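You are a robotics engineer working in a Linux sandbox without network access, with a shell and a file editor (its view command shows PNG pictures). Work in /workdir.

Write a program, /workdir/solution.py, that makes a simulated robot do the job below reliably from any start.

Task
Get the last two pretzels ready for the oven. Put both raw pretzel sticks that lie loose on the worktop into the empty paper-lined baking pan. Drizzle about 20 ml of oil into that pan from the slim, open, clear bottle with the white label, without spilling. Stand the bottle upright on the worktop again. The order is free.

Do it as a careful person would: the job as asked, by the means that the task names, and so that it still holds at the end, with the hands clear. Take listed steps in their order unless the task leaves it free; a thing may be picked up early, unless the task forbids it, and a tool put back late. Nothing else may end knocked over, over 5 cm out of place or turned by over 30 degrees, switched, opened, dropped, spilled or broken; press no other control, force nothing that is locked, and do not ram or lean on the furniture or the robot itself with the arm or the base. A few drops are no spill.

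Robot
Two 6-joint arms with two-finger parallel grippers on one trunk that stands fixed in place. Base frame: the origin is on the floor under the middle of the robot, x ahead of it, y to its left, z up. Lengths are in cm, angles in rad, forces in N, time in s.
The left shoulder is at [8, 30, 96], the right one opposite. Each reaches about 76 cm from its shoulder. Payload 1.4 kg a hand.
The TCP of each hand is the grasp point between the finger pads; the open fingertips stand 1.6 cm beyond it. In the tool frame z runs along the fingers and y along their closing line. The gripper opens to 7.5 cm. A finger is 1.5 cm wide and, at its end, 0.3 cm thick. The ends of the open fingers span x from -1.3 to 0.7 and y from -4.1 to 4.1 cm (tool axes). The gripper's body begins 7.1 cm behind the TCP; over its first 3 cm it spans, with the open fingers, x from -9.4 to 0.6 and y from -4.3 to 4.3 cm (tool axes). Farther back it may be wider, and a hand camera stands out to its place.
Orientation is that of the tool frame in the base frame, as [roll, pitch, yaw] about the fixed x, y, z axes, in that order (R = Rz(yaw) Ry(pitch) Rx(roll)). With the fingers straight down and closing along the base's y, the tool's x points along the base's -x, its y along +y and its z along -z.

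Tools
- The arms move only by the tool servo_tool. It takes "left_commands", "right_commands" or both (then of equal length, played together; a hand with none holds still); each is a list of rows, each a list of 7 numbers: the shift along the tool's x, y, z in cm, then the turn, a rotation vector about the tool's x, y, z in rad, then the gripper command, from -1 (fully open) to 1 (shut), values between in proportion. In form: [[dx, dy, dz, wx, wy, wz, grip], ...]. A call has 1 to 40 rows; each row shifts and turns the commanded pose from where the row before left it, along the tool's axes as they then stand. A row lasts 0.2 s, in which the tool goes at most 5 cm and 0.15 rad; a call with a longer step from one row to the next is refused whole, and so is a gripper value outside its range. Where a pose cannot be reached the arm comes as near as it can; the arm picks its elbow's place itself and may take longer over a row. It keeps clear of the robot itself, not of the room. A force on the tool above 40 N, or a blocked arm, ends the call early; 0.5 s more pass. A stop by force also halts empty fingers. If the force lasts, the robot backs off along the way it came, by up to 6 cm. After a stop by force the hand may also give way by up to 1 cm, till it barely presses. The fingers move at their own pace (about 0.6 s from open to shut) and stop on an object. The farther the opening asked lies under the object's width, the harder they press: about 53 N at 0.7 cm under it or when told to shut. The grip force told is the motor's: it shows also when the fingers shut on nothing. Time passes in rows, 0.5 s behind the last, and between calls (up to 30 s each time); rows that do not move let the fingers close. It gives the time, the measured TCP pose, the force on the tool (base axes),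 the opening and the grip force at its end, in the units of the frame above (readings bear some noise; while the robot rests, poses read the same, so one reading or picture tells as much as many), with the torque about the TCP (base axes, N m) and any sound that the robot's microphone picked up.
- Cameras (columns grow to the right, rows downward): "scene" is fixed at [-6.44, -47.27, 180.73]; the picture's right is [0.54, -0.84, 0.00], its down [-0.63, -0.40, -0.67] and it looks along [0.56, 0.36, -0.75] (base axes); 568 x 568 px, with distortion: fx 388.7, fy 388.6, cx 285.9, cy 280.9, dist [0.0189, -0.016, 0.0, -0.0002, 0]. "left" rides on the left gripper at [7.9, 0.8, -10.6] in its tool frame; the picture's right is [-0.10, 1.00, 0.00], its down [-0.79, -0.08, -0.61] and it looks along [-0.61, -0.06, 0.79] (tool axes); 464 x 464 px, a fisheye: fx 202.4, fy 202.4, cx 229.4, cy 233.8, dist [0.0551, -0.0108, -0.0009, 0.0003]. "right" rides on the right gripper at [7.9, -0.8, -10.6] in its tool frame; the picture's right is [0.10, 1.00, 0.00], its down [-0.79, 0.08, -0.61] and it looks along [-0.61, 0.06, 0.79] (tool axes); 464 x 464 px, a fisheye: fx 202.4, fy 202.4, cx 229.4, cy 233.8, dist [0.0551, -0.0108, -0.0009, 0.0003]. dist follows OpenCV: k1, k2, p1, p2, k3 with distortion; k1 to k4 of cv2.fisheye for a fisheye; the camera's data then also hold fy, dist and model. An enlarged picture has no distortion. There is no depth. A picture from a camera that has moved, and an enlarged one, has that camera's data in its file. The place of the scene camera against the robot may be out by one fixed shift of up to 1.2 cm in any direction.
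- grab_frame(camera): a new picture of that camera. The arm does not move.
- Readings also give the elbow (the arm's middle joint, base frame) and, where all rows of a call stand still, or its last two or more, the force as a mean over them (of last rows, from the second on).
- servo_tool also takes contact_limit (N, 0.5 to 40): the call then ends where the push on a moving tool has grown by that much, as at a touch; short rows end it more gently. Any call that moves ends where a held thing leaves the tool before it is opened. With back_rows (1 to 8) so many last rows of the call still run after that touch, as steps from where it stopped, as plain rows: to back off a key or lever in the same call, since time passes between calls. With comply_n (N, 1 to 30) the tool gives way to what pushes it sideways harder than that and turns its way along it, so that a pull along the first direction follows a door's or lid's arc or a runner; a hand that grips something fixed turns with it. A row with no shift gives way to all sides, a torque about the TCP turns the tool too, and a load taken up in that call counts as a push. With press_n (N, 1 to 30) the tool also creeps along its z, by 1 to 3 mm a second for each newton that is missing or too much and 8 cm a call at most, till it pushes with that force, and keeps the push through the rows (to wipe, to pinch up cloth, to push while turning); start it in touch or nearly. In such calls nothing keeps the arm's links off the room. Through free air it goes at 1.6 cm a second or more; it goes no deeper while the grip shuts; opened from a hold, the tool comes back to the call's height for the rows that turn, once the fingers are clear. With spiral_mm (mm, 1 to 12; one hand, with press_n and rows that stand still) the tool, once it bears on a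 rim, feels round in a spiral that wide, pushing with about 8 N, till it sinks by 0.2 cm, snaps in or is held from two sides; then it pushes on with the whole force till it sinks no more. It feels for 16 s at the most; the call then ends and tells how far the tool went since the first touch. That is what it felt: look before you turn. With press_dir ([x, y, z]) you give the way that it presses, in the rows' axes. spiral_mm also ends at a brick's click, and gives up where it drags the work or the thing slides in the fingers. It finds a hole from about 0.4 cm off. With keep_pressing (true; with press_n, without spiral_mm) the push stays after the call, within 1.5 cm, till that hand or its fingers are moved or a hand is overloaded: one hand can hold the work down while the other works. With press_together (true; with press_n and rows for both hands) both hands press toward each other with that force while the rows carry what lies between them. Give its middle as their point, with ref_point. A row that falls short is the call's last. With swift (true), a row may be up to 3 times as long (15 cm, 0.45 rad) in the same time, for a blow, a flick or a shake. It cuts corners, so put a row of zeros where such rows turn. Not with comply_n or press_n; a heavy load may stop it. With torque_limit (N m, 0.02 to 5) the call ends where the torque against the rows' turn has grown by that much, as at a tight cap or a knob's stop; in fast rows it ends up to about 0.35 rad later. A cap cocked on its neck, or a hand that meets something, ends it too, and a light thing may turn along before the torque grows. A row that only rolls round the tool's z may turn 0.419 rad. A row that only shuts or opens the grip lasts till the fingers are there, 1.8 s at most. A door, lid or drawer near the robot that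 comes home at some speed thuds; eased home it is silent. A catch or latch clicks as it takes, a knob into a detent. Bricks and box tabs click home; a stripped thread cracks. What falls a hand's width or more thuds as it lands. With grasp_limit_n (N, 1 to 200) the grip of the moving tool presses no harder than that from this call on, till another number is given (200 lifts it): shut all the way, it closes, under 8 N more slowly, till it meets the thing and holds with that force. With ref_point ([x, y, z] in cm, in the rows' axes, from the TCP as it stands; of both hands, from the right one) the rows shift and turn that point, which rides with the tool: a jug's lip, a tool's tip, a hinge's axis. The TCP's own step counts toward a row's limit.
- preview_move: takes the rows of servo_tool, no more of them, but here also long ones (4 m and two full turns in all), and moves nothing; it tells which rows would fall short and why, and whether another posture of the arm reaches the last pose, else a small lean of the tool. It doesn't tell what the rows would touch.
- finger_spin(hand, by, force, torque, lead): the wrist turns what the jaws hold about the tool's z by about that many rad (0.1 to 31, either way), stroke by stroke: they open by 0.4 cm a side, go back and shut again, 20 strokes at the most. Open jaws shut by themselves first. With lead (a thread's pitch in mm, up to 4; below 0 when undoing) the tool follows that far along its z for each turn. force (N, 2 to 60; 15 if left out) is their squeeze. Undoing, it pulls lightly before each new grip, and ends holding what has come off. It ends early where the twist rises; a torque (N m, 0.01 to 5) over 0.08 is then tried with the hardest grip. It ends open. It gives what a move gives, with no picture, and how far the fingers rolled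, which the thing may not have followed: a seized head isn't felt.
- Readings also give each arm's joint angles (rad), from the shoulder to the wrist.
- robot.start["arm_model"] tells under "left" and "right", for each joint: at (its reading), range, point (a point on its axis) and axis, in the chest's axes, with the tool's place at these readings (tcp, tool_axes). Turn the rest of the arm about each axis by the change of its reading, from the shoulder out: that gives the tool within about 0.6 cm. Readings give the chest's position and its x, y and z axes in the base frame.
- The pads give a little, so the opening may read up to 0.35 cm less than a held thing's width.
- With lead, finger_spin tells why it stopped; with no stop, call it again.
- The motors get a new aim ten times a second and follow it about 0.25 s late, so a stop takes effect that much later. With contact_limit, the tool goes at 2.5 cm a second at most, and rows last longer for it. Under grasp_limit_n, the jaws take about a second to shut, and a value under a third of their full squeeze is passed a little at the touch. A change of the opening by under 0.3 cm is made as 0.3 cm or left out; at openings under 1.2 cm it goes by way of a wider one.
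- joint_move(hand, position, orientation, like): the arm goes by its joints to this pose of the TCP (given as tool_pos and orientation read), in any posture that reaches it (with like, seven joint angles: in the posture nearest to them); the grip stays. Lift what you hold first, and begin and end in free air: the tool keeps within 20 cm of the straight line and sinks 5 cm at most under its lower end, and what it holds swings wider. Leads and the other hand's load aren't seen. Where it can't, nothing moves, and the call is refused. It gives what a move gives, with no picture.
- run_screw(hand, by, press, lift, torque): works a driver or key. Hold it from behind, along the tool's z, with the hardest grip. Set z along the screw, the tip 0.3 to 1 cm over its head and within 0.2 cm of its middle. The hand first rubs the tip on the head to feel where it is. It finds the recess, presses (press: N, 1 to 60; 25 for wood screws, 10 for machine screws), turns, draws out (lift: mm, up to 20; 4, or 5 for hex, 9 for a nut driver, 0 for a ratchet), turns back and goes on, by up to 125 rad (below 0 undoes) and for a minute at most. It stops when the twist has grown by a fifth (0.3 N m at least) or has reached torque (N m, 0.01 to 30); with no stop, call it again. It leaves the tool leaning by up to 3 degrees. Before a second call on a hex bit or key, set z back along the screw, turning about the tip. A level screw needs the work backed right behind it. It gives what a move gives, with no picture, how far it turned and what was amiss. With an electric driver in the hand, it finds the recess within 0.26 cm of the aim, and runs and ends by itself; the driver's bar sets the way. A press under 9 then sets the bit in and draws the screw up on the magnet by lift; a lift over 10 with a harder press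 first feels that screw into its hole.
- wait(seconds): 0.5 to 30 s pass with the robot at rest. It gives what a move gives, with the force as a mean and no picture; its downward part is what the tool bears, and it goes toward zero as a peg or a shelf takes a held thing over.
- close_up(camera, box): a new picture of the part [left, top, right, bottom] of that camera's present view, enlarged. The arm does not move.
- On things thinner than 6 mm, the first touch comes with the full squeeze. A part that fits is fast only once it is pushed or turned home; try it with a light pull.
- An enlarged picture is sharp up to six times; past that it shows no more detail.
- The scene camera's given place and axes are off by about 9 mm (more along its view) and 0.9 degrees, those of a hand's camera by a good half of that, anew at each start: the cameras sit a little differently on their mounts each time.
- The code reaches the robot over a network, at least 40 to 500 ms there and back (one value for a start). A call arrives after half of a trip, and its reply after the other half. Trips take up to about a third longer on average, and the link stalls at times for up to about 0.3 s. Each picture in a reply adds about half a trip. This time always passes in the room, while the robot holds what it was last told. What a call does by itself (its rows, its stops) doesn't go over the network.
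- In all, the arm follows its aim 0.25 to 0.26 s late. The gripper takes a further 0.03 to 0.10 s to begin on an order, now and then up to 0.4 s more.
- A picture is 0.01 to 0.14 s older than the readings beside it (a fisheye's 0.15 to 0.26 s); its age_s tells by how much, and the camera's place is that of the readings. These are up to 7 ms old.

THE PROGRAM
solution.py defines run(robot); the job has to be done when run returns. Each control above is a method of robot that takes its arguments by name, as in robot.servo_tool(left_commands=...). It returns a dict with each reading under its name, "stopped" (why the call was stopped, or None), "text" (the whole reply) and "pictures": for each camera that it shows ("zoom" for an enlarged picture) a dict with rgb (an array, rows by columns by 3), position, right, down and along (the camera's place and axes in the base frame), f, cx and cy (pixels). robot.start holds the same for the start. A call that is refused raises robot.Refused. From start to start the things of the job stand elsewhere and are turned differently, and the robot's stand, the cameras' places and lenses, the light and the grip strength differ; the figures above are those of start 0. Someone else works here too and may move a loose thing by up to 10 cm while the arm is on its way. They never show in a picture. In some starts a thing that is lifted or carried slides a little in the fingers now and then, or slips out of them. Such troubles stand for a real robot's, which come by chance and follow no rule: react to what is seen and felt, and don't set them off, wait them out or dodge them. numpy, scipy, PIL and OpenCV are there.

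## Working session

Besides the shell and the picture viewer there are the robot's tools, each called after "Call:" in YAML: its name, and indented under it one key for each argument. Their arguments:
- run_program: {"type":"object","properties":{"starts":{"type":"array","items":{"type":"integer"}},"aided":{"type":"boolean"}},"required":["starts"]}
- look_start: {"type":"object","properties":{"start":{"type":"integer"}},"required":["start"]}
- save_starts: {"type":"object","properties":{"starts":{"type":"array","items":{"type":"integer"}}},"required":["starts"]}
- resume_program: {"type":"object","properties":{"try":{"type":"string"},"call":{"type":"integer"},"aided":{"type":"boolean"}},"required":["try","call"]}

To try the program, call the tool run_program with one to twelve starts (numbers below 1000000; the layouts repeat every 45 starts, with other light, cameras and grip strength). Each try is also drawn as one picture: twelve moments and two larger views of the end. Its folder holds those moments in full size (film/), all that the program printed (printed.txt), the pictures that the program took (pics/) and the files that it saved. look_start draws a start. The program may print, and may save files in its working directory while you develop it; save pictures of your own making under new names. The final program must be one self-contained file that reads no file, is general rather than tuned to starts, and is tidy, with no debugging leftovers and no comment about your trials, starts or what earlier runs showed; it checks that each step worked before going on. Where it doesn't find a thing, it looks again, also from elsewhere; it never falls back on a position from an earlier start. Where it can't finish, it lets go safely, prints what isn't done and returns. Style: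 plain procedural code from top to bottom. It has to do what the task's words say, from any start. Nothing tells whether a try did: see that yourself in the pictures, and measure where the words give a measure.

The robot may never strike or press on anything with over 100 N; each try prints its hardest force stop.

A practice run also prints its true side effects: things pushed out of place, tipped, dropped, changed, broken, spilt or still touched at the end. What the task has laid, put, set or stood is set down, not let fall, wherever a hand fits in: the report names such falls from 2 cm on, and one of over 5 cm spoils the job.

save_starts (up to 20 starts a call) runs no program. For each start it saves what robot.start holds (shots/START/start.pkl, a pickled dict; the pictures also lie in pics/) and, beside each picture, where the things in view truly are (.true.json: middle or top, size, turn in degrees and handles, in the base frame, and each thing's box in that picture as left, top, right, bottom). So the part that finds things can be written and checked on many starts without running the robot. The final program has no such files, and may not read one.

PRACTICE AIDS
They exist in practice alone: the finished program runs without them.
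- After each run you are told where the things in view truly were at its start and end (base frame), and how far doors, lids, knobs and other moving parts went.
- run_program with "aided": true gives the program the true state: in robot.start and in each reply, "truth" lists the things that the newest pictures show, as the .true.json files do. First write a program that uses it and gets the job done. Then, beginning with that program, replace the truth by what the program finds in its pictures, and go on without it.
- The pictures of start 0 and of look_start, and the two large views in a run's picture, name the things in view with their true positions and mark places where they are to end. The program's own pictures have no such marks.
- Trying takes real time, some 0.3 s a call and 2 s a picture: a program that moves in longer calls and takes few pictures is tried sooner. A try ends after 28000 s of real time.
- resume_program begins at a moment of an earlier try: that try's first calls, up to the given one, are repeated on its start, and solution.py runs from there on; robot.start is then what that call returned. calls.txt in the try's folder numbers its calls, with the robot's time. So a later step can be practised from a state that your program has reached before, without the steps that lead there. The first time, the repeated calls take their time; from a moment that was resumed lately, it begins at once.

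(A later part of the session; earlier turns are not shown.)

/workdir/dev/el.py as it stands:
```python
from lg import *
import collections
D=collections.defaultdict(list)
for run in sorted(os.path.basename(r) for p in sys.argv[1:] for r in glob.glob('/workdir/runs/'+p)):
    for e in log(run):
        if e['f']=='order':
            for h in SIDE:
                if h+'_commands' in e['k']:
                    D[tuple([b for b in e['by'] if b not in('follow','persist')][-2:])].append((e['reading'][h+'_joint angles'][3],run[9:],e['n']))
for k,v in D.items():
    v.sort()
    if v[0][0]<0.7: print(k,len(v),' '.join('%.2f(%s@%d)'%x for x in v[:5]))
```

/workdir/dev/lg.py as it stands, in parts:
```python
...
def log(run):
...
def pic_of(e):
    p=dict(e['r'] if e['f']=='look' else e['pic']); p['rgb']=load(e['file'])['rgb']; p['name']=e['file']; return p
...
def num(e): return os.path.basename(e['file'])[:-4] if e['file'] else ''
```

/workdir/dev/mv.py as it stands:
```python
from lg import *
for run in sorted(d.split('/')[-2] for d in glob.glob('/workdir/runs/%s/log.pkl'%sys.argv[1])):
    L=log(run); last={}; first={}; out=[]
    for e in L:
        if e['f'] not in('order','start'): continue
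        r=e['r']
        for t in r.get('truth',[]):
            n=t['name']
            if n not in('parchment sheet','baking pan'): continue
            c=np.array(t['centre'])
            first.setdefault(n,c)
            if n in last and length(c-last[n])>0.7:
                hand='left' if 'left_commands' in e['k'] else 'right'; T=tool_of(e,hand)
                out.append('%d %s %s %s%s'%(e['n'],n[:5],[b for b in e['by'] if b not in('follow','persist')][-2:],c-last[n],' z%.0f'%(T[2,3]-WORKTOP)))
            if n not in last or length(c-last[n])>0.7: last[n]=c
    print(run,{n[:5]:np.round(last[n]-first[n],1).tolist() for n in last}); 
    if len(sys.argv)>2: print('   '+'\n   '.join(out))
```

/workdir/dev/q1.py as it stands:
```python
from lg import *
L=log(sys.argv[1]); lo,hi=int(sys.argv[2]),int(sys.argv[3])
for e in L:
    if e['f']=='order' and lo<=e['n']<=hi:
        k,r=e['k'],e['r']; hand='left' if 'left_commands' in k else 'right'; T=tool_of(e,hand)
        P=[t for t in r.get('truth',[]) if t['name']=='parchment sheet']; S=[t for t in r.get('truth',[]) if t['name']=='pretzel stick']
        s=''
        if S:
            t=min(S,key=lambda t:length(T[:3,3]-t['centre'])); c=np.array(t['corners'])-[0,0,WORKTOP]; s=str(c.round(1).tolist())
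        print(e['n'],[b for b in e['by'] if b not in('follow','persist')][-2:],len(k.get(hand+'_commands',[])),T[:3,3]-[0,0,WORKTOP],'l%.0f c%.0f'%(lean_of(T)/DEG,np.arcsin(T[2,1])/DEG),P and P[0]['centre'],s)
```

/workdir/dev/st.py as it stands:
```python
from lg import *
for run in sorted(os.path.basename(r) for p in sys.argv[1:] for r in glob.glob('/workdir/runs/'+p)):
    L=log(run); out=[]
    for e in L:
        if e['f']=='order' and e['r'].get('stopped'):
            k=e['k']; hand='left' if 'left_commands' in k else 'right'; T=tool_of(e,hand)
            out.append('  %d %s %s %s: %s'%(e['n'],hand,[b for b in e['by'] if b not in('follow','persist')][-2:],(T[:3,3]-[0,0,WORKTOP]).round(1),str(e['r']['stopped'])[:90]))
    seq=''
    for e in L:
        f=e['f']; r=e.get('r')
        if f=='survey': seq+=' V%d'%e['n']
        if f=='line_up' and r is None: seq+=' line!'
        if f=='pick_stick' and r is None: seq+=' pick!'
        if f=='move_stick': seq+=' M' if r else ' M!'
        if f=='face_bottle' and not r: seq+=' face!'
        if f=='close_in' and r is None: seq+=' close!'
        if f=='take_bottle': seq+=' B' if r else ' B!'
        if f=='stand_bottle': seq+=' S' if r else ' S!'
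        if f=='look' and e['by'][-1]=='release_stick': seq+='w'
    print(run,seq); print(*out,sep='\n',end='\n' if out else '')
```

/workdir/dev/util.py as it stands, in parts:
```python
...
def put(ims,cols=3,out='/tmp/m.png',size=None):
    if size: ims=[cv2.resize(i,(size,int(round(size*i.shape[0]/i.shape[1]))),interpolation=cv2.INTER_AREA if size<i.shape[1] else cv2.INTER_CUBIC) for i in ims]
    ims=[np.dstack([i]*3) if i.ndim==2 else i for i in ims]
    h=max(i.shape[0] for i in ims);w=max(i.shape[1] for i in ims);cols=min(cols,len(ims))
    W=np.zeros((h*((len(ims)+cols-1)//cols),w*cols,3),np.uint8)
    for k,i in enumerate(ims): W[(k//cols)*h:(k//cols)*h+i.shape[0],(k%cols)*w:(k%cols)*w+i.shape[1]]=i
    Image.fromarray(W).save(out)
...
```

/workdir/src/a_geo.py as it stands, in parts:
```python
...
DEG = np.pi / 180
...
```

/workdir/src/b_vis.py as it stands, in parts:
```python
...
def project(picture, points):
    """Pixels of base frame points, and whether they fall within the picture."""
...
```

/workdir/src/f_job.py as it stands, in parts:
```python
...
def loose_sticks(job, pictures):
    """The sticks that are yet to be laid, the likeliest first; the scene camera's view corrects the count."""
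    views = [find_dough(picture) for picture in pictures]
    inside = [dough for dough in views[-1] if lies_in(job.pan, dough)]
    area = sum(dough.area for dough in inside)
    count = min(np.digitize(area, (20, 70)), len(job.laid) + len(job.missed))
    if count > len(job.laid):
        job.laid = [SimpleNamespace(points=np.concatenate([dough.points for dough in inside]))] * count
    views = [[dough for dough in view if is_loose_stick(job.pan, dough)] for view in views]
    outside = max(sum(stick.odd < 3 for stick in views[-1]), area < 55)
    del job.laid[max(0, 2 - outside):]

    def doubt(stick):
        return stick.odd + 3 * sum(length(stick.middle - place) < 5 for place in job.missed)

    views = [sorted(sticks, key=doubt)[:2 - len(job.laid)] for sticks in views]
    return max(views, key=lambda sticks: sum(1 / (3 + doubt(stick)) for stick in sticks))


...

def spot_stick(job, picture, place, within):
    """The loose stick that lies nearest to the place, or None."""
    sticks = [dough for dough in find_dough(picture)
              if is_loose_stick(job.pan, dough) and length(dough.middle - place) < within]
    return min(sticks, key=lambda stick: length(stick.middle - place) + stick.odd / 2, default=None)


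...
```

Call:
run_program:
  starts: [67,97,98,89,91,77,87,104,108,120,132,154]
  aided: true

```text
start 67: the program ran to its end; ended at 196 s after 120 calls; force stops 0; side effects: none; picture: runs/030_start67/film.png
truly, at the start (base frame, cm): pretzel stick middle [39.2, 25.9, 92.8]; baking pan middle [47.2, -6.7, 92.7], turned 94.0 degrees; pretzel stick middle [48.7, 23.7, 92.9]; oil bottle middle [42.0, -29.0, 102.1], turned -120.0 degrees; worktop top [64.0, -54.0, 91.8], turned -90.0 degrees; oil bottle cap middle [47.0, -45.0, 92.5], turned -90.0 degrees; gap cover strip middle [55.1, 40.2, 91.2], turned -90.0 degrees; utensil drawer middle [52.4, 15.6, 77.0], slid to 0.0 (shut 0.0, open 40.0); pastry brush middle [60.0, -47.0, 92.4], turned -86.0 degrees; cutlery drawer middle [52.5, -32.2, 77.0], slid to 0.0 (shut 0.0, open 40.0); parchment sheet middle [46.7, -7.3, 92.7], its own corners [[67.9, -19.1, 94.0], [65.6, 7.5, 94.0], [25.7, 4.6, 94.0], [27.5, -22.1, 94.6]], 100% lying open
truly, at the end (base frame, cm): pretzel stick middle [38.3, -6.5, 93.3]; baking pan middle [47.2, -6.7, 92.7], turned 94.0 degrees; pretzel stick middle [54.3, -3.4, 93.4]; oil bottle middle [43.0, -28.9, 102.1], turned -120.0 degrees; worktop top [64.0, -54.0, 91.8], turned -90.0 degrees; oil bottle cap middle [47.0, -45.0, 92.5], turned -90.0 degrees; parchment sheet middle [46.5, -9.2, 93.0], its own corners [[66.8, -22.5, 95.2], [66.1, 4.2, 94.3], [26.5, 4.3, 94.1], [26.6, -22.5, 95.3]], 97% lying open; gap cover strip middle [55.1, 40.2, 91.2], turned -90.0 degrees
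truly, parts that move: utensil drawer slides from 0 (shut) to 400 (open) mm: 0 at the start, 0 to 0 on the way, 0 at the end; cutlery drawer slides from 0 (shut) to 400 (open) mm: 0 at the start, 0 to 0 on the way, 0 at the end; corn starch box flap turns from 0 (shut) to 170 (open) degrees: 100 at the start, 100 to 100 on the way, 100 at the end; baking soda box flap turns from 0 (shut) to 170 (open) degrees: 84 at the start, 84 to 84 on the way, 84 at the end
Sticks laid in the pan: 2. Oil poured: 20.0 ml.
real 608 s

start 97: the program ran to its end; ended at 249 s after 154 calls; force stops 0; side effects: none; picture: runs/030_start97/film.png
truly, at the start (base frame, cm): pretzel stick middle [49.2, 5.9, 92.8]; baking pan middle [59.2, -28.2, 92.7], turned -91.0 degrees; pretzel stick middle [58.7, 3.7, 92.9]; oil bottle middle [50.8, -56.9, 102.1], turned -54.0 degrees; worktop top [74.0, -74.0, 91.8], turned -90.0 degrees; parchment sheet middle [59.8, -27.7, 92.7], its own corners [[39.7, -13.9, 93.9], [39.5, -40.6, 94.0], [79.5, -41.5, 94.0], [80.3, -14.8, 94.6]], 100% lying open; gap cover strip middle [65.1, 20.2, 91.2], turned -90.0 degrees; cutlery drawer middle [62.5, -52.2, 77.0], slid to 0.0 (shut 0.0, open 40.0); oil bottle cap middle [57.0, -65.0, 92.5], turned -90.0 degrees; oven door middle [39.9, 59.6, 57.2], turned to -0.0 degrees (shut 0.0, open 88.0)
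truly, at the end (base frame, cm): pretzel stick middle [61.7, -34.9, 93.3]; baking pan middle [59.2, -28.2, 92.7], turned -91.0 degrees; pretzel stick middle [51.6, -22.8, 93.5]; oil bottle middle [54.3, -58.5, 102.1], turned -58.0 degrees; worktop top [74.0, -74.0, 91.8], turned -90.0 degrees; parchment sheet middle [58.0, -27.2, 92.8], its own corners [[38.8, -12.4, 94.6], [37.6, -39.0, 95.6], [77.0, -42.2, 93.7], [79.1, -15.5, 94.0]], 98% lying open
truly, parts that move: cutlery drawer slides from 0 (shut) to 400 (open) mm: 0 at the start, 0 to 0 on the way, 0 at the end; oven door turns from 0 (shut) to 88 (open) degrees: -0 at the start, -0 to -0 on the way, -0 at the end; utensil drawer slides from 0 (shut) to 400 (open) mm: 0 at the start, 0 to 0 on the way, 0 at the end; corn starch box flap turns from 0 (shut) to 170 (open) degrees: 100 at the start, 100 to 100 on the way, 100 at the end; baking soda box flap turns from 0 (shut) to 170 (open) degrees: 84 at the start, 84 to 84 on the way, 84 at the end; right front burner knob turns from 0 (shut) to 290 (open) degrees: 0 at the start, 0 to 0 on the way, 0 at the end; linen drawer slides from 0 (shut) to 400 (open) mm: 0 at the start, 0 to 0 on the way, 0 at the end
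Sticks laid in the pan: 2. Oil poured: 20.0 ml.
real 722 s

start 98: the program ran to its end; ended at 211 s after 119 calls; force stops 0; side effects: none; picture: runs/030_start98/film.png
truly, at the start (base frame, cm): pretzel stick middle [44.2, -9.1, 92.8]; baking pan middle [52.2, -39.2, 92.7], turned 82.0 degrees; pretzel stick middle [53.7, -11.3, 92.9]; oil bottle middle [41.2, -63.3, 102.1], turned -39.0 degrees; worktop top [69.0, -89.0, 91.8], turned -90.0 degrees; parchment sheet middle [51.5, -39.7, 92.7], its own corners [[69.8, -55.7, 93.9], [73.2, -29.2, 94.0], [33.6, -23.5, 94.0], [29.7, -50.0, 94.6]], 100% lying open; gap cover strip middle [60.1, 5.2, 91.2], turned -90.0 degrees
truly, at the end (base frame, cm): pretzel stick middle [39.8, -38.5, 93.3]; baking pan middle [52.2, -39.2, 92.7], turned 82.0 degrees; pretzel stick middle [56.5, -29.3, 93.5]; oil bottle middle [41.8, -63.8, 102.1], turned -38.0 degrees; worktop top [69.0, -89.0, 91.8], turned -90.0 degrees; parchment sheet middle [49.7, -39.5, 93.0], its own corners [[69.3, -53.3, 93.7], [69.5, -26.6, 94.9], [31.7, -26.1, 97.7], [29.2, -52.0, 95.7]], 94% lying open; hood fan switch middle [53.6, 30.6, 151.4], turned to -10.0 degrees (shut -10.0, open 10.0); hood light switch middle [53.6, 24.1, 151.4], turned to 10.0 degrees (shut -10.0, open 10.0)
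truly, parts that move: hood fan switch turns from -10 (shut) to 10 (open) degrees: -10 at the start, -10 to -10 on the way, -10 at the end; hood light switch turns from -10 (shut) to 10 (open) degrees: 10 at the start, 10 to 10 on the way, 10 at the end; utensil drawer slides from 0 (shut) to 400 (open) mm: 0 at the start, 0 to 0 on the way, 0 at the end; corn starch box flap turns from 0 (shut) to 170 (open) degrees: 100 at the start, 100 to 100 on the way, 100 at the end; cutlery drawer slides from 0 (shut) to 400 (open) mm: 0 at the start, 0 to 0 on the way, 0 at the end; right front burner knob turns from 0 (shut) to 290 (open) degrees: 0 at the start, 0 to 0 on the way, 0 at the end; baking soda box flap turns from 0 (shut) to 170 (open) degrees: 84 at the start, 84 to 84 on the way, 84 at the end
Sticks laid in the pan: 2. Oil poured: 20.0 ml.
real 593 s

start 89: the program ran to its end; ended at 221 s after 115 calls; force stops 0; side effects: none; picture: runs/030_start89/film.png
truly, at the start (base frame, cm): pretzel stick middle [39.2, 25.9, 92.8]; baking pan middle [51.0, -3.0, 92.7], turned -90.0 degrees; pretzel stick middle [48.7, 23.7, 92.9]; oil bottle middle [56.6, -26.8, 102.1], turned -1.0 degrees; worktop top [64.0, -54.0, 91.8], turned -90.0 degrees; oil bottle cap middle [47.0, -45.0, 92.5], turned -90.0 degrees; gap cover strip middle [55.1, 40.2, 91.2], turned -90.0 degrees; utensil drawer middle [52.4, 15.6, 77.0], slid to 0.0 (shut 0.0, open 40.0); pastry brush middle [60.0, -47.0, 92.4], turned -86.0 degrees; parchment sheet middle [51.6, -2.4, 92.7], its own corners [[31.3, 10.9, 94.0], [31.5, -15.8, 93.9], [71.7, -15.9, 94.0], [71.7, 10.9, 94.6]], 99% lying open; cutlery drawer middle [52.5, -32.2, 77.0], slid to 0.0 (shut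 0.0, open 40.0)
truly, at the end (base frame, cm): pretzel stick middle [41.0, 0.1, 93.3]; baking pan middle [51.0, -3.0, 92.7], turned -90.0 degrees; pretzel stick middle [55.1, -0.1, 93.4]; oil bottle middle [57.4, -26.7, 102.1], turned 0.0 degrees; worktop top [64.0, -54.0, 91.8], turned -90.0 degrees; oil bottle cap middle [47.0, -45.0, 92.5], turned -90.0 degrees; gap cover strip middle [55.1, 40.2, 91.2], turned -90.0 degrees; parchment sheet middle [50.8, -4.2, 92.8], its own corners [[31.5, 10.4, 94.1], [30.0, -16.4, 93.6], [70.3, -18.6, 93.8], [71.2, 8.1, 94.6]], 99% lying open
truly, parts that move: utensil drawer slides from 0 (shut) to 400 (open) mm: 0 at the start, 0 to 0 on the way, 0 at the end; cutlery drawer slides from 0 (shut) to 400 (open) mm: 0 at the start, 0 to 0 on the way, 0 at the end; right front burner knob turns from 0 (shut) to 290 (open) degrees: 0 at the start, 0 to 0 on the way, 0 at the end; corn starch box flap turns from 0 (shut) to 170 (open) degrees: 100 at the start, 100 to 100 on the way, 100 at the end; baking soda box flap turns from 0 (shut) to 170 (open) degrees: 84 at the start, 84 to 84 on the way, 84 at the end
Sticks laid in the pan: 2. Oil poured: 20.0 ml.
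real 628 s

start 91: the program ran to its end; ended at 202 s after 148 calls; force stops 0; side effects: none; picture: runs/030_start91/film.png
truly, at the start (base frame, cm): pretzel stick middle [39.2, 25.9, 92.8]; baking pan middle [46.6, -2.9, 92.7], turned -88.0 degrees; pretzel stick middle [48.7, 23.7, 92.9]; oil bottle middle [45.6, -21.8, 102.1], turned 89.0 degrees; worktop top [64.0, -54.0, 91.8], turned -90.0 degrees; oil bottle cap middle [47.0, -45.0, 92.5], turned -90.0 degrees; gap cover strip middle [55.1, 40.2, 91.2], turned -90.0 degrees; utensil drawer middle [52.4, 15.6, 77.0], slid to 0.0 (shut 0.0, open 40.0); parchment sheet middle [47.2, -2.3, 92.7], its own corners [[26.4, 10.3, 93.9], [27.7, -16.4, 94.0], [67.7, -15.1, 94.0], [66.9, 11.7, 94.6]], 100% lying open; pastry brush middle [60.0, -47.0, 92.4], turned -86.0 degrees; cutlery drawer middle [52.5, -32.2, 77.0], slid to 0.0 (shut 0.0, open 40.0)
truly, at the end (base frame, cm): pretzel stick middle [37.4, -2.6, 93.3]; baking pan middle [46.6, -2.9, 92.7], turned -88.0 degrees; pretzel stick middle [51.4, -0.1, 93.4]; oil bottle middle [46.2, -21.5, 102.1], turned 89.0 degrees; worktop top [64.0, -54.0, 91.8], turned -90.0 degrees; oil bottle cap middle [47.0, -45.0, 92.5], turned -90.0 degrees; gap cover strip middle [55.1, 40.2, 91.2], turned -90.0 degrees; parchment sheet middle [46.1, -5.3, 93.0], its own corners [[26.8, 8.9, 94.0], [25.4, -17.8, 94.5], [65.6, -19.4, 94.9], [66.4, 7.3, 94.5]], 97% lying open
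truly, parts that move: utensil drawer slides from 0 (shut) to 400 (open) mm: 0 at the start, 0 to 0 on the way, 0 at the end; cutlery drawer slides from 0 (shut) to 400 (open) mm: 0 at the start, 0 to 0 on the way, 0 at the end; baking soda box flap turns from 0 (shut) to 170 (open) degrees: 84 at the start, 84 to 84 on the way, 84 at the end; corn starch box flap turns from 0 (shut) to 170 (open) degrees: 100 at the start, 100 to 100 on the way, 100 at the end
Sticks laid in the pan: 2. Oil poured: 20.0 ml.
real 642 s

start 77: the program ran to its end; ended at 169 s after 113 calls; force stops 0; side effects: none; picture: runs/030_start77/film.png
truly, at the start (base frame, cm): pretzel stick middle [44.2, 10.9, 92.8]; baking pan middle [51.6, -16.9, 92.7], turned 99.0 degrees; pretzel stick middle [53.7, 8.7, 92.9]; oil bottle middle [53.0, -49.4, 102.1], turned 126.0 degrees; worktop top [69.0, -69.0, 91.8], turned -90.0 degrees; gap cover strip middle [60.1, 25.2, 91.2], turned -90.0 degrees; parchment sheet middle [51.1, -17.6, 92.7], its own corners [[73.3, -27.4, 94.0], [68.7, -1.1, 93.9], [29.1, -7.6, 94.0], [33.4, -34.0, 94.6]], 100% lying open; cutlery drawer middle [57.5, -47.2, 77.0], slid to 0.0 (shut 0.0, open 40.0)
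truly, at the end (base frame, cm): pretzel stick middle [54.8, -26.7, 93.7]; baking pan middle [51.6, -16.9, 92.7], turned 99.0 degrees; pretzel stick middle [53.7, -12.6, 93.5]; oil bottle middle [53.6, -49.5, 102.1], turned 128.0 degrees; worktop top [69.0, -69.0, 91.8], turned -90.0 degrees; parchment sheet middle [52.6, -17.1, 92.8], its own corners [[74.1, -28.0, 94.7], [70.1, -1.6, 95.5], [30.9, -6.3, 93.7], [34.3, -32.8, 94.1]], 99% lying open; gap cover strip middle [60.1, 25.2, 91.2], turned -90.0 degrees; hood light switch middle [53.6, 44.1, 151.4], turned to 10.0 degrees (shut -10.0, open 10.0)
truly, parts that move: cutlery drawer slides from 0 (shut) to 400 (open) mm: 0 at the start, 0 to 0 on the way, 0 at the end; hood light switch turns from -10 (shut) to 10 (open) degrees: 10 at the start, 10 to 10 on the way, 10 at the end; utensil drawer slides from 0 (shut) to 400 (open) mm: 0 at the start, 0 to 0 on the way, 0 at the end; corn starch box flap turns from 0 (shut) to 170 (open) degrees: 100 at the start, 100 to 100 on the way, 100 at the end; baking soda box flap turns from 0 (shut) to 170 (open) degrees: 84 at the start, 84 to 84 on the way, 84 at the end
Sticks laid in the pan: 2. Oil poured: 20.0 ml.
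real 511 s

start 87: the program ran to its end; ended at 196 s after 113 calls; force stops 0; side effects: none; picture: runs/030_start87/film.png
truly, at the start (base frame, cm): pretzel stick middle [49.2, -4.1, 92.8]; baking pan middle [58.0, -33.6, 92.7], turned 96.0 degrees; pretzel stick middle [58.7, -6.3, 92.9]; oil bottle middle [46.8, -64.4, 102.1], turned -178.0 degrees; worktop top [74.0, -84.0, 91.8], turned -90.0 degrees; parchment sheet middle [57.5, -34.2, 92.7], its own corners [[79.2, -45.1, 93.9], [75.9, -18.6, 93.9], [36.0, -23.1, 94.0], [39.0, -49.7, 94.6]], 100% lying open; gap cover strip middle [65.1, 10.2, 91.2], turned -90.0 degrees
truly, at the end (base frame, cm): pretzel stick middle [46.7, -36.1, 93.4]; baking pan middle [58.0, -33.6, 92.7], turned 96.0 degrees; pretzel stick middle [61.0, -27.1, 93.4]; oil bottle middle [47.4, -64.8, 102.1], turned -177.0 degrees; worktop top [74.0, -84.0, 91.8], turned -90.0 degrees; parchment sheet middle [57.3, -34.1, 92.7], its own corners [[79.0, -45.1, 93.8], [75.7, -18.5, 93.8], [35.8, -23.0, 94.1], [39.0, -49.5, 94.9]], 99% lying open; hood light switch middle [58.6, 29.1, 151.4], turned to 10.0 degrees (shut -10.0, open 10.0); hood fan switch middle [58.6, 35.6, 151.4], turned to -10.0 degrees (shut -10.0, open 10.0)
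truly, parts that move: utensil drawer slides from 0 (shut) to 400 (open) mm: 0 at the start, 0 to 0 on the way, 0 at the end; corn starch box flap turns from 0 (shut) to 170 (open) degrees: 100 at the start, 100 to 100 on the way, 100 at the end; cutlery drawer slides from 0 (shut) to 400 (open) mm: 0 at the start, 0 to 0 on the way, 0 at the end; baking soda box flap turns from 0 (shut) to 170 (open) degrees: 84 at the start, 84 to 84 on the way, 84 at the end; right front burner knob turns from 0 (shut) to 290 (open) degrees: 0 at the start, 0 to 0 on the way, 0 at the end; hood fan switch turns from -10 (shut) to 10 (open) degrees: -10 at the start, -10 to -10 on the way, -10 at the end; hood light switch turns from -10 (shut) to 10 (open) degrees: 10 at the start, 10 to 10 on the way, 10 at the end
Sticks laid in the pan: 2. Oil poured: 20.0 ml.
real 557 s

start 104: the program ran to its end; ended at 214 s after 111 calls; force stops 0; side effects: none; picture: runs/030_start104/film.png
truly, at the start (base frame, cm): pretzel stick middle [49.2, 5.9, 92.8]; baking pan middle [58.4, -26.8, 92.7], turned 84.0 degrees; pretzel stick middle [58.7, 3.7, 92.9]; oil bottle middle [58.3, -58.3, 102.1], turned -106.0 degrees; worktop top [74.0, -74.0, 91.8], turned -90.0 degrees; gap cover strip middle [65.1, 20.2, 91.2], turned -90.0 degrees; oil bottle cap middle [57.0, -65.0, 92.5], turned -90.0 degrees; parchment sheet middle [57.7, -27.3, 92.7], its own corners [[76.5, -42.8, 93.9], [79.1, -16.2, 94.0], [39.3, -11.7, 94.0], [36.3, -38.3, 94.6]], 100% lying open
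truly, at the end (base frame, cm): pretzel stick middle [62.6, -32.9, 93.3]; baking pan middle [58.4, -26.8, 92.7], turned 84.0 degrees; pretzel stick middle [57.2, -24.9, 93.5]; oil bottle middle [59.1, -58.7, 102.1], turned -106.0 degrees; worktop top [74.0, -74.0, 91.8], turned -90.0 degrees; parchment sheet middle [56.9, -27.1, 93.1], its own corners [[73.0, -44.8, 95.7], [79.4, -19.4, 94.6], [41.2, -8.9, 94.6], [33.8, -34.6, 94.9]], 96% lying open
truly, parts that move: utensil drawer slides from 0 (shut) to 400 (open) mm: 0 at the start, 0 to 0 on the way, 0 at the end; right front burner knob turns from 0 (shut) to 290 (open) degrees: 0 at the start, 0 to 0 on the way, 0 at the end; corn starch box flap turns from 0 (shut) to 170 (open) degrees: 100 at the start, 100 to 100 on the way, 100 at the end; baking soda box flap turns from 0 (shut) to 170 (open) degrees: 84 at the start, 84 to 84 on the way, 84 at the end; cutlery drawer slides from 0 (shut) to 400 (open) mm: 0 at the start, 0 to 0 on the way, 0 at the end; linen drawer slides from 0 (shut) to 400 (open) mm: 0 at the start, 0 to 0 on the way, 0 at the end
Sticks laid in the pan: 2. Oil poured: 20.0 ml.
real 572 s

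start 108: the program ran to its end; ended at 355 s after 250 calls; force stops 0; side effects: none; picture: runs/030_start108/film.png
truly, at the start (base frame, cm): pretzel stick middle [49.2, 5.9, 92.8]; baking pan middle [61.0, -23.0, 92.7], turned -90.0 degrees; pretzel stick middle [58.7, 3.7, 92.9]; oil bottle middle [45.9, -48.6, 102.1], turned 176.0 degrees; parchment sheet middle [61.6, -22.4, 92.7], its own corners [[41.3, -9.1, 94.0], [41.5, -35.8, 93.9], [81.7, -35.9, 94.0], [81.7, -9.1, 94.6]], 99% lying open; gap cover strip middle [65.1, 20.2, 91.2], turned -90.0 degrees; cutlery drawer middle [62.5, -52.2, 77.0], slid to 0.0 (shut 0.0, open 40.0); utensil drawer middle [62.4, -4.4, 77.0], slid to 0.0 (shut 0.0, open 40.0); oven door middle [39.9, 59.6, 57.2], turned to -0.0 degrees (shut 0.0, open 88.0); oil bottle cap middle [57.0, -65.0, 92.5], turned -90.0 degrees
truly, at the end (base frame, cm): pretzel stick middle [58.9, -30.1, 93.3]; baking pan middle [61.0, -23.0, 92.7], turned -90.0 degrees; pretzel stick middle [51.1, -32.7, 93.9]; oil bottle middle [47.4, -49.9, 102.1], turned -171.0 degrees; worktop top [74.0, -74.0, 91.8], turned -90.0 degrees; parchment sheet middle [57.6, -31.5, 94.0], its own corners [[39.2, -26.1, 103.3], [39.7, -45.7, 95.4], [78.8, -42.3, 94.4], [76.0, -15.7, 92.7]], 89% lying open
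truly, parts that move: cutlery drawer slides from 0 (shut) to 400 (open) mm: 0 at the start, 0 to 0 on the way, 0 at the end; utensil drawer slides from 0 (shut) to 400 (open) mm: 0 at the start, 0 to 0 on the way, 0 at the end; oven door turns from 0 (shut) to 88 (open) degrees: -0 at the start, -0 to -0 on the way, -0 at the end; corn starch box flap turns from 0 (shut) to 170 (open) degrees: 100 at the start, 100 to 100 on the way, 100 at the end; baking soda box flap turns from 0 (shut) to 170 (open) degrees: 84 at the start, 84 to 84 on the way, 84 at the end; right front burner knob turns from 0 (shut) to 290 (open) degrees: 0 at the start, 0 to 0 on the way, 0 at the end
Sticks laid in the pan: 2. Oil poured: 20.0 ml.
real 1055 s

start 120: the program ran to its end; ended at 166 s after 120 calls; force stops 0; side effects: none; picture: runs/030_start120/film.png
truly, at the start (base frame, cm): pretzel stick middle [49.2, 5.9, 92.8]; baking pan middle [55.5, -24.9, 92.7], turned 90.0 degrees; pretzel stick middle [58.7, 3.7, 92.9]; oil bottle middle [47.6, -49.6, 102.1], turned -139.0 degrees; worktop top [74.0, -74.0, 91.8], turned -90.0 degrees; gap cover strip middle [65.1, 20.2, 91.2], turned -90.0 degrees; parchment sheet middle [54.9, -25.5, 92.7], its own corners [[75.2, -38.8, 93.9], [75.0, -12.1, 93.9], [34.9, -12.0, 94.0], [34.7, -38.7, 94.6]], 99% lying open; oil bottle cap middle [57.0, -65.0, 92.5], turned -90.0 degrees
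truly, at the end (base frame, cm): pretzel stick middle [56.3, -32.4, 93.3]; baking pan middle [55.5, -24.9, 92.7], turned 90.0 degrees; pretzel stick middle [48.2, -21.2, 93.5]; oil bottle middle [48.2, -49.9, 102.1], turned -138.0 degrees; worktop top [74.0, -74.0, 91.8], turned -90.0 degrees; parchment sheet middle [51.1, -26.0, 93.2], its own corners [[70.5, -40.2, 95.0], [72.2, -14.0, 92.3], [33.4, -11.5, 97.1], [30.2, -38.0, 96.0]], 97% lying open; hood light switch middle [58.6, 39.1, 151.4], turned to 10.0 degrees (shut -10.0, open 10.0)
truly, parts that move: utensil drawer slides from 0 (shut) to 400 (open) mm: 0 at the start, 0 to 0 on the way, 0 at the end; baking soda box flap turns from 0 (shut) to 170 (open) degrees: 84 at the start, 84 to 84 on the way, 84 at the end; right front burner knob turns from 0 (shut) to 290 (open) degrees: 0 at the start, 0 to 0 on the way, 0 at the end; corn starch box flap turns from 0 (shut) to 170 (open) degrees: 100 at the start, 100 to 100 on the way, 100 at the end; cutlery drawer slides from 0 (shut) to 400 (open) mm: 0 at the start, 0 to 0 on the way, 0 at the end; hood light switch turns from -10 (shut) to 10 (open) degrees: 10 at the start, 10 to 10 on the way, 10 at the end
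Sticks laid in the pan: 2. Oil poured: 20.0 ml.
real 522 s

start 132: the program ran to its end; ended at 193 s after 116 calls; force stops 0; side effects: none; picture: runs/030_start132/film.png
truly, at the start (base frame, cm): pretzel stick middle [49.2, -4.1, 92.8]; baking pan middle [58.0, -33.6, 92.7], turned 96.0 degrees; pretzel stick middle [58.7, -6.3, 92.9]; oil bottle middle [46.8, -64.4, 102.1], turned -178.0 degrees; worktop top [74.0, -84.0, 91.8], turned -90.0 degrees; parchment sheet middle [57.5, -34.2, 92.7], its own corners [[79.2, -45.1, 93.9], [75.9, -18.6, 93.9], [36.0, -23.1, 94.0], [39.0, -49.7, 94.6]], 100% lying open; gap cover strip middle [65.1, 10.2, 91.2], turned -90.0 degrees
truly, at the end (base frame, cm): pretzel stick middle [59.4, -37.0, 93.3]; baking pan middle [58.0, -33.6, 92.7], turned 96.0 degrees; pretzel stick middle [54.1, -28.2, 93.4]; oil bottle middle [47.4, -64.9, 102.1], turned -178.0 degrees; worktop top [74.0, -84.0, 91.8], turned -90.0 degrees; parchment sheet middle [56.7, -33.2, 92.8], its own corners [[77.5, -45.3, 94.1], [76.0, -19.0, 94.1], [36.1, -20.6, 95.0], [38.0, -47.4, 95.2]], 98% lying open; hood light switch middle [58.6, 29.1, 151.4], turned to 10.0 degrees (shut -10.0, open 10.0); hood fan switch middle [58.6, 35.6, 151.4], turned to -10.0 degrees (shut -10.0, open 10.0)
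truly, parts that move: utensil drawer slides from 0 (shut) to 400 (open) mm: 0 at the start, 0 to 0 on the way, 0 at the end; corn starch box flap turns from 0 (shut) to 170 (open) degrees: 100 at the start, 100 to 100 on the way, 100 at the end; baking soda box flap turns from 0 (shut) to 170 (open) degrees: 84 at the start, 84 to 84 on the way, 84 at the end; cutlery drawer slides from 0 (shut) to 400 (open) mm: 0 at the start, 0 to 0 on the way, 0 at the end; right front burner knob turns from 0 (shut) to 290 (open) degrees: 0 at the start, 0 to 0 on the way, 0 at the end; hood fan switch turns from -10 (shut) to 10 (open) degrees: -10 at the start, -10 to -10 on the way, -10 at the end; hood light switch turns from -10 (shut) to 10 (open) degrees: 10 at the start, 10 to 10 on the way, 10 at the end
Sticks laid in the pan: 2. Oil poured: 20.0 ml.
real 603 s

start 154: the program ran to its end; ended at 220 s after 122 calls; force stops 0; side effects: none; picture: runs/030_start154/film.png
truly, at the start (base frame, cm): pretzel stick middle [30.6, 46.0, 92.8]; baking pan middle [58.8, 29.7, 92.7], turned -56.0 degrees; pretzel stick middle [38.9, 51.2, 92.9]; oil bottle middle [72.1, 0.4, 102.1], turned -33.0 degrees; worktop top [104.7, 7.1, 91.8], turned -45.0 degrees; gap cover strip middle [31.7, 67.4, 91.2], turned -45.0 degrees; utensil drawer middle [47.2, 48.1, 77.0], slid to 0.0 (shut 0.0, open 40.0); parchment sheet middle [59.0, 30.5, 92.7], its own corners [[34.7, 30.2, 93.9], [49.9, 8.2, 94.0], [83.1, 30.5, 94.0], [68.4, 52.8, 94.5]], 100% lying open
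truly, at the end (base frame, cm): pretzel stick middle [51.1, 22.3, 93.3]; baking pan middle [58.8, 29.7, 92.7], turned -56.0 degrees; pretzel stick middle [62.9, 36.7, 93.4]; oil bottle middle [72.4, 0.7, 102.1], turned -33.0 degrees; worktop top [104.7, 7.1, 91.8], turned -45.0 degrees; parchment sheet middle [58.4, 29.6, 92.7], its own corners [[34.3, 29.5, 94.7], [49.2, 7.3, 94.0], [82.6, 29.8, 93.8], [67.6, 52.0, 94.2]], 99% lying open
truly, parts that move: utensil drawer slides from 0 (shut) to 400 (open) mm: 0 at the start, 0 to 0 on the way, 0 at the end; corn starch box flap turns from 0 (shut) to 170 (open) degrees: 100 at the start, 100 to 100 on the way, 100 at the end; cutlery drawer slides from 0 (shut) to 400 (open) mm: 0 at the start, 0 to 0 on the way, 0 at the end; right front burner knob turns from 0 (shut) to 290 (open) degrees: 0 at the start, 0 to 0 on the way, 0 at the end; baking soda box flap turns from 0 (shut) to 170 (open) degrees: 84 at the start, 84 to 84 on the way, 84 at the end
Sticks laid in the pan: 2. Oil poured: 20.0 ml.
real 615 s
```

```bash
cd /workdir/dev; python3 st.py '030*' | cut -c1-200; python3 el.py '030*' | cut -c1-150; python3 mv.py '030_start108' v | cut -c1-150 | head -20; python3 mv.py '030_start120' v | cut -c1-150 | head
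```

```text
030_start104  V5w M V37w M V67 V71 B S
030_start108  V5w M V41 line! M! V56w M V90 V94 face! face! face! face! V112 face! face! face! face! V131 face! face! face! face! V149 face! face! B S V200 B S
  77 right ['put_down', 'glide'] [ 48.5 -34.6  18.1]: stopped in row 1 (right hand): the held thing left the tool; the commanded pose is now the
030_start120  V5w M V37w M V71 V75 B S
030_start132  V5w M V38w M V71 V75 B S
  24 right ['put_down', 'glide'] [ 55.5 -36.2  11. ]: stopped in row 5 (right hand): the held thing left the tool; the commanded pose is now the
  25 right ['put_down', 'glide'] [ 55.4 -36.2  10. ]: stopped in row 1 (right hand): the held thing left the tool; the commanded pose is now the
  59 right ['move_stick', 'put_down'] [ 56.1 -28.2   4.7]: stopped in row 8 (right hand): the held thing left the tool; the commanded pose is now the
030_start154  V5w M V35w M V65 V69 close! close! B S
030_start67  V5w M V36w M V68 V72 close! B S
030_start77  V5w M V37w M V69 V73 B S
030_start87  V5w M V36w M V68 V72 B S
  56 right ['move_stick', 'put_down'] [ 62.8 -26.7   4.7]: stopped in row 8 (right hand): the held thing left the tool; the commanded pose is now the
030_start89  V5w M V37w M V69 V73 B S
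030_start91  V5w M! V38w M V70w M V100 V104 B S
  21 left ['carry_stick', 'ferry'] [49.5 22.7 15.7]: stopped in row 6 (left hand): the held thing left the tool; the commanded pose is now the 
030_start97  V5w M V35w M V68 V72 B S V111 B S
  55 right ['put_down', 'glide'] [ 50.4 -24.4  17.8]: stopped in row 1 (right hand): the held thing left the tool; the commanded pose is now the
030_start98  V5 face!w M V40w M V75 V79 B S
  63 right ['move_stick', 'put_down'] [ 58.5 -30.7   4. ]: stopped in row 8 (right hand): the held thing left the tool; the commanded pose is now the
('line_up', 'glide') 25 0.62(97@44) 0.64(132@47) 0.71(104@12) 0.73(120@14) 0.74(120@47)
('pick_stick', 'glide') 50 0.58(132@14) 0.59(108@67) 0.60(77@48) 0.60(87@48) 0.60(77@16)
('feel_worktop', 'glide') 50 0.56(108@68) 0.57(97@18) 0.58(87@49) 0.58(132@15) 0.59(108@17)
('feel_worktop', 'touch_down') 50 0.57(108@69) 0.59(108@72) 0.61(87@50) 0.62(77@53) 0.64(97@19)
('move_stick', 'pick_stick') 25 0.58(108@73) 0.62(77@54) 0.62(87@51) 0.66(97@20) 0.66(108@22)
('close_in', 'glide') 86 0.60(154@98) 0.60(154@99) 0.97(154@95) 1.02(154@94) 1.34(154@91)
('take_bottle', 'set_opening') 14 0.60(154@100) 1.63(104@89) 1.84(87@90) 1.84(97@132) 1.88(98@97)
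('carry_bottle', 'glide') 70 0.63(154@113) 0.77(154@111) 0.90(154@103) 0.91(154@105) 0.91(154@109)
030_start108 {'bakin': [0.0, 0.0, 0.0], 'parch': [-3.9, -9.3, 1.7]}
   23 parch ['carry_stick', 'ferry'] [ 1.  -7.7  0.6] z18
   30 parch ['move_stick', 'put_down'] [-5.  -0.9  0.1] z6
   78 parch ['put_down', 'glide'] [ 0.1 -0.7  1. ] z11
030_start120 {'bakin': [0.0, 0.0, 0.0], 'parch': [-3.7, -0.5, 0.4]}
   26 parch ['move_stick', 'put_down'] [-2.6 -0.7  0.2] z4
   60 parch ['move_stick', 'put_down'] [-1.1  0.2  0.2] z5
```

View /workdir/runs/030_start108/film.png

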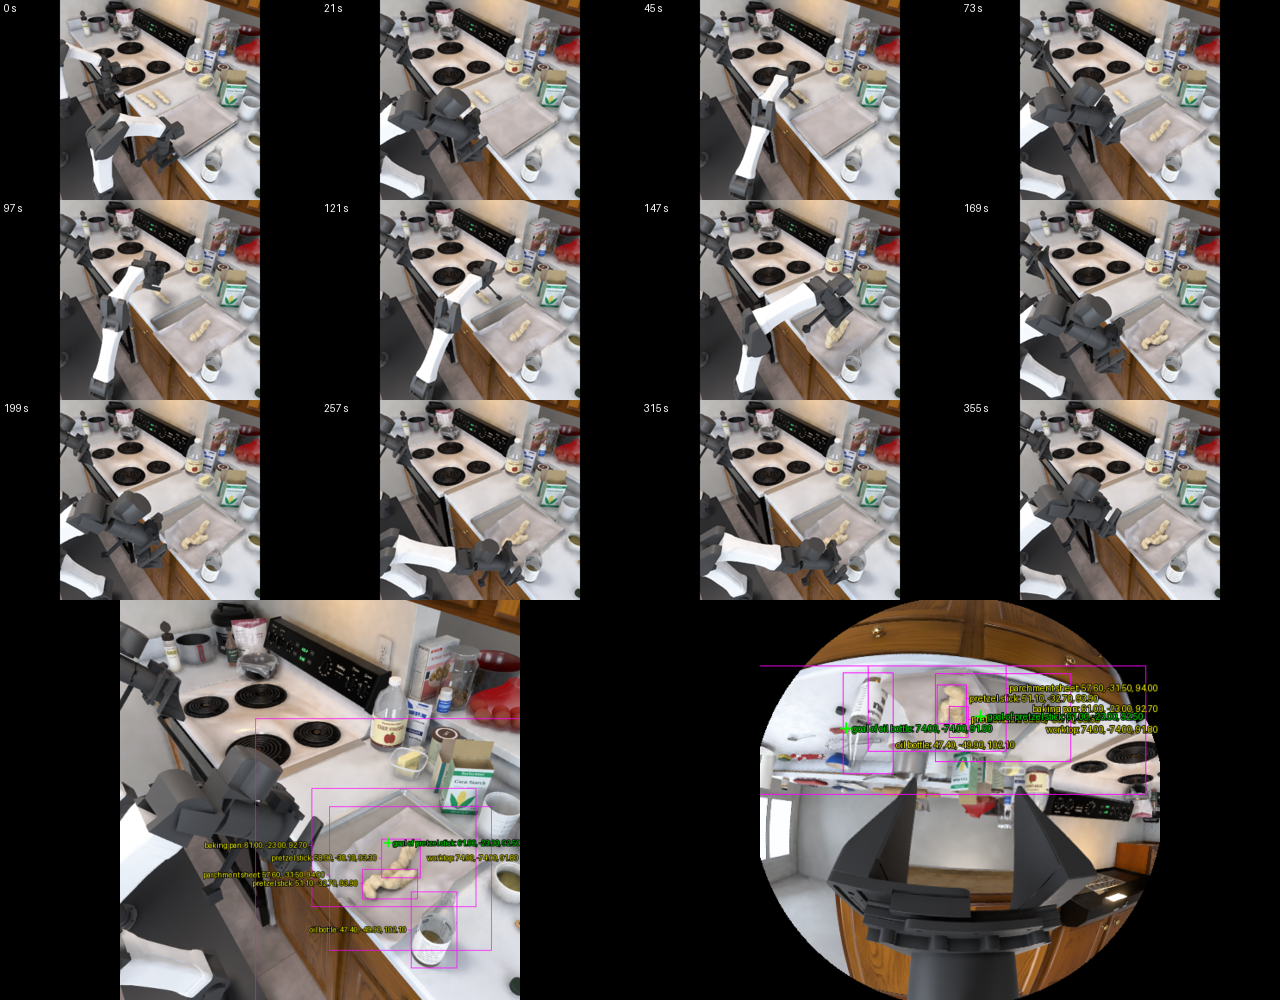

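```bash
cd /workdir/dev; python3 q1.py 030_start108 11 31 | cut -c1-260; ls ../runs/030_start108/film ../runs/030_start108/pics | head -40 | tr '\n' ' '
```

```text
11 ['line_up', 'look'] 0 [51.3  3.9 12.4] l41 c-26 [61.6, -22.4, 92.7] [[51.2, -1.0, 0.5], [47.8, 14.1, 1.0], [46.8, 13.0, 0.5], [49.3, -1.6, 0.3]]
12 ['line_up', 'travel'] 3 [49.1  8.7 12.2] l47 c-20 [61.6, -22.4, 92.7] [[51.2, -1.0, 0.5], [47.8, 14.1, 1.0], [46.8, 13.0, 0.5], [49.3, -1.6, 0.3]]
13 ['line_up', 'look'] 0 [49.1  8.7 12.2] l47 c-20 [61.6, -22.4, 92.7] [[51.2, -1.0, 0.5], [47.8, 14.1, 1.0], [46.8, 13.0, 0.5], [49.3, -1.6, 0.3]]
14 ['line_up', 'glide'] 2 [48.4 10.8 11. ] l48 c-21 [61.6, -22.4, 92.7] [[51.2, -1.0, 0.5], [47.8, 14.1, 1.0], [46.8, 13.0, 0.5], [49.3, -1.6, 0.3]]
15 ['line_up', 'look'] 0 [48.4 10.8 11. ] l48 c-21 [61.6, -22.4, 92.7] [[51.2, -1.0, 0.5], [47.8, 14.1, 1.0], [46.8, 13.0, 0.5], [49.3, -1.6, 0.3]]
16 ['pick_stick', 'glide'] 3 [46.6 10.9  6. ] l43 c-13 [61.6, -22.4, 92.7] [[51.2, -1.0, 0.5], [47.8, 14.1, 1.0], [46.8, 13.0, 0.5], [49.3, -1.6, 0.3]]
17 ['feel_worktop', 'glide'] 2 [47.1 11.2  4.7] l42 c-12 [61.6, -22.4, 92.7] [[51.2, -1.0, 0.5], [47.8, 14.1, 1.0], [46.8, 13.0, 0.5], [49.3, -1.6, 0.3]]
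18 ['feel_worktop', 'touch_down'] 14 [47.3 11.3  3.1] l43 c-12 [61.6, -22.4, 92.7] [[51.2, -1.0, 0.5], [47.8, 14.1, 1.0], [46.8, 13.0, 0.5], [49.3, -1.6, 0.3]]
19 ['pick_stick', 'glide'] 1 [47.8 10.5  3. ] l42 c-12 [61.6, -22.4, 92.7] [[51.2, -1.0, 0.5], [47.8, 14.1, 1.0], [46.8, 13.0, 0.5], [49.3, -1.6, 0.3]]
20 ['feel_worktop', 'glide'] 1 [48.1 10.2  4.2] l42 c-13 [61.6, -22.4, 92.7] [[51.2, -1.0, 0.5], [47.7, 14.1, 1.0], [46.8, 13.0, 0.5], [49.3, -1.6, 0.3]]
21 ['feel_worktop', 'touch_down'] 9 [48.2 10.2  2.9] l42 c-12 [61.6, -22.4, 92.7] [[51.2, -1.0, 0.5], [47.9, 14.1, 1.0], [46.9, 13.0, 0.5], [49.3, -1.6, 0.3]]
22 ['move_stick', 'pick_stick'] 9 [48.3 10.2  2.9] l42 c-12 [61.6, -22.4, 92.7] [[51.2, -1.0, 0.5], [47.7, 14.3, 1.1], [46.7, 13.2, 0.7], [49.2, -1.6, 0.3]]
23 ['carry_stick', 'ferry'] 33 [ 51.9 -30.3  18.4] l38 c-1 [62.6, -30.1, 93.3] [[56.5, -30.0, 17.8], [55.4, -28.8, 17.8], [49.2, -29.1, 5.2], [49.3, -32.1, 8.2]]
24 ['check_pan', 'look'] 0 [ 51.9 -30.3  18.4] l38 c-1 [62.6, -30.1, 93.3] [[56.5, -30.0, 17.8], [55.4, -28.8, 17.8], [49.1, -29.2, 5.1], [49.2, -32.2, 8.2]]
25 ['check_pan', 'look'] 0 [ 51.9 -30.3  18.4] l38 c-1 [62.6, -30.1, 93.3] [[56.5, -30.0, 17.8], [55.4, -28.8, 17.9], [49.2, -29.3, 5.0], [49.4, -32.2, 8.1]]
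26 ['check_pan', 'look'] 0 [ 51.9 -30.3  18.4] l38 c-1 [62.6, -30.1, 93.3] [[56.5, -30.0, 17.8], [55.4, -28.8, 17.9], [49.2, -29.3, 5.0], [49.4, -32.2, 8.0]]
27 ['carry_stick', 'ferry'] 5 [ 57.3 -29.9  20.5] l48 c-6 [62.6, -30.1, 93.3] [[61.8, -29.2, 20.5], [60.4, -28.2, 20.4], [55.3, -31.5, 14.8], [56.7, -32.7, 9.2]]
28 ['check_pan', 'look'] 0 [ 57.3 -29.9  20.5] l48 c-6 [62.6, -30.1, 93.3] [[61.8, -29.2, 20.5], [60.4, -28.2, 20.4], [55.1, -30.9, 7.0], [56.4, -32.7, 9.1]]
29 ['put_down', 'glide'] 5 [ 58.5 -29.7  13.7] l41 c-5 [62.6, -30.1, 93.1] [[63.1, -28.9, 13.3], [61.6, -28.0, 13.5], [54.7, -29.9, 5.4], [55.2, -32.8, 4.1]]
30 ['move_stick', 'put_down'] 8 [ 63.5 -28.7   5.5] l38 c-5 [57.6, -31.0, 93.4] [[68.3, -27.9, 3.6], [68.3, -27.9, 3.6], [51.9, -30.1, 0.5], [53.4, -32.8, 1.4]]
31 ['release_stick', 'set_opening'] 3 [ 63.5 -28.6   5.5] l38 c-5 [57.7, -31.0, 93.4] [[68.7, -27.9, 0.8], [67.5, -26.7, 1.0], [52.0, -30.1, 0.5], [52.9, -32.4, 0.6]]
../runs/030_start108/film: 00_0s.png 01_21s.png 02_45s.png 03_73s.png 04_97s.png 05_121s.png 06_147s.png 07_169s.png 08_199s.png 09_257s.png 10_315s.png 11_355s.png  ../runs/030_start108/pics: 000_left.json 000_left.png 000_right.json 000_right.png 000_scene.json 000_scene.png 004_right.json 004_right.png 005_left.json 005_left.png 006_scene.json 006_scene.png 009_right.json 009_right.png 010_zoom.json 010_zoom.png 015_right.json 015_right.png 017_right.json 017_right.png 019_right.json 019_right.png 032_left.json 032_left.png 033_scene.json 
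```

```bash
cd /workdir/dev; cat > d1.py <<'E'
from lg import *
ims=[]
run=sys.argv[1]; lo,hi=int(sys.argv[2]),int(sys.argv[3])
for e in log(run):
    if e['f']=='find_dough' and lo<=e['n']<=hi and e['by'][-1]=='spot_stick':
        p=pic_of(e); im=p['rgb'].copy()
        for d in e['r']:
            if d.odd<12: print(e['n'],num(e),d.middle,'a%.0f area %.0f odd %.1f'%(d.angle/DEG,d.area,d.odd))
            for q in project(p,d.points)[0]: cv2.circle(im,tuple(int(x) for x in q),2,(255,0,0),-1)
            cv2.circle(im,tuple(int(x) for x in project(p,d.middle)[0]),4,(0,0,255),-1)
        ims.append(im)
put(ims,4,size=400)
E
python3 d1.py 030_start108 10 22
```

```text
11 015_right [49.1  8.4 93.1] a99 area 58 odd 0.7
11 015_right [59.3  7.7 93.1] a-90 area 48 odd 0.6
13 017_right [48.7 10.5 93.1] a103 area 44 odd 0.9
13 017_right [59.3 10.6 93.1] a-95 area 24 odd 9.7
15 019_right [48.4 11.3 93.1] a105 area 36 odd 1.7
18 019_right [48.7 10.4 93.1] a104 area 31 odd 2.6
```

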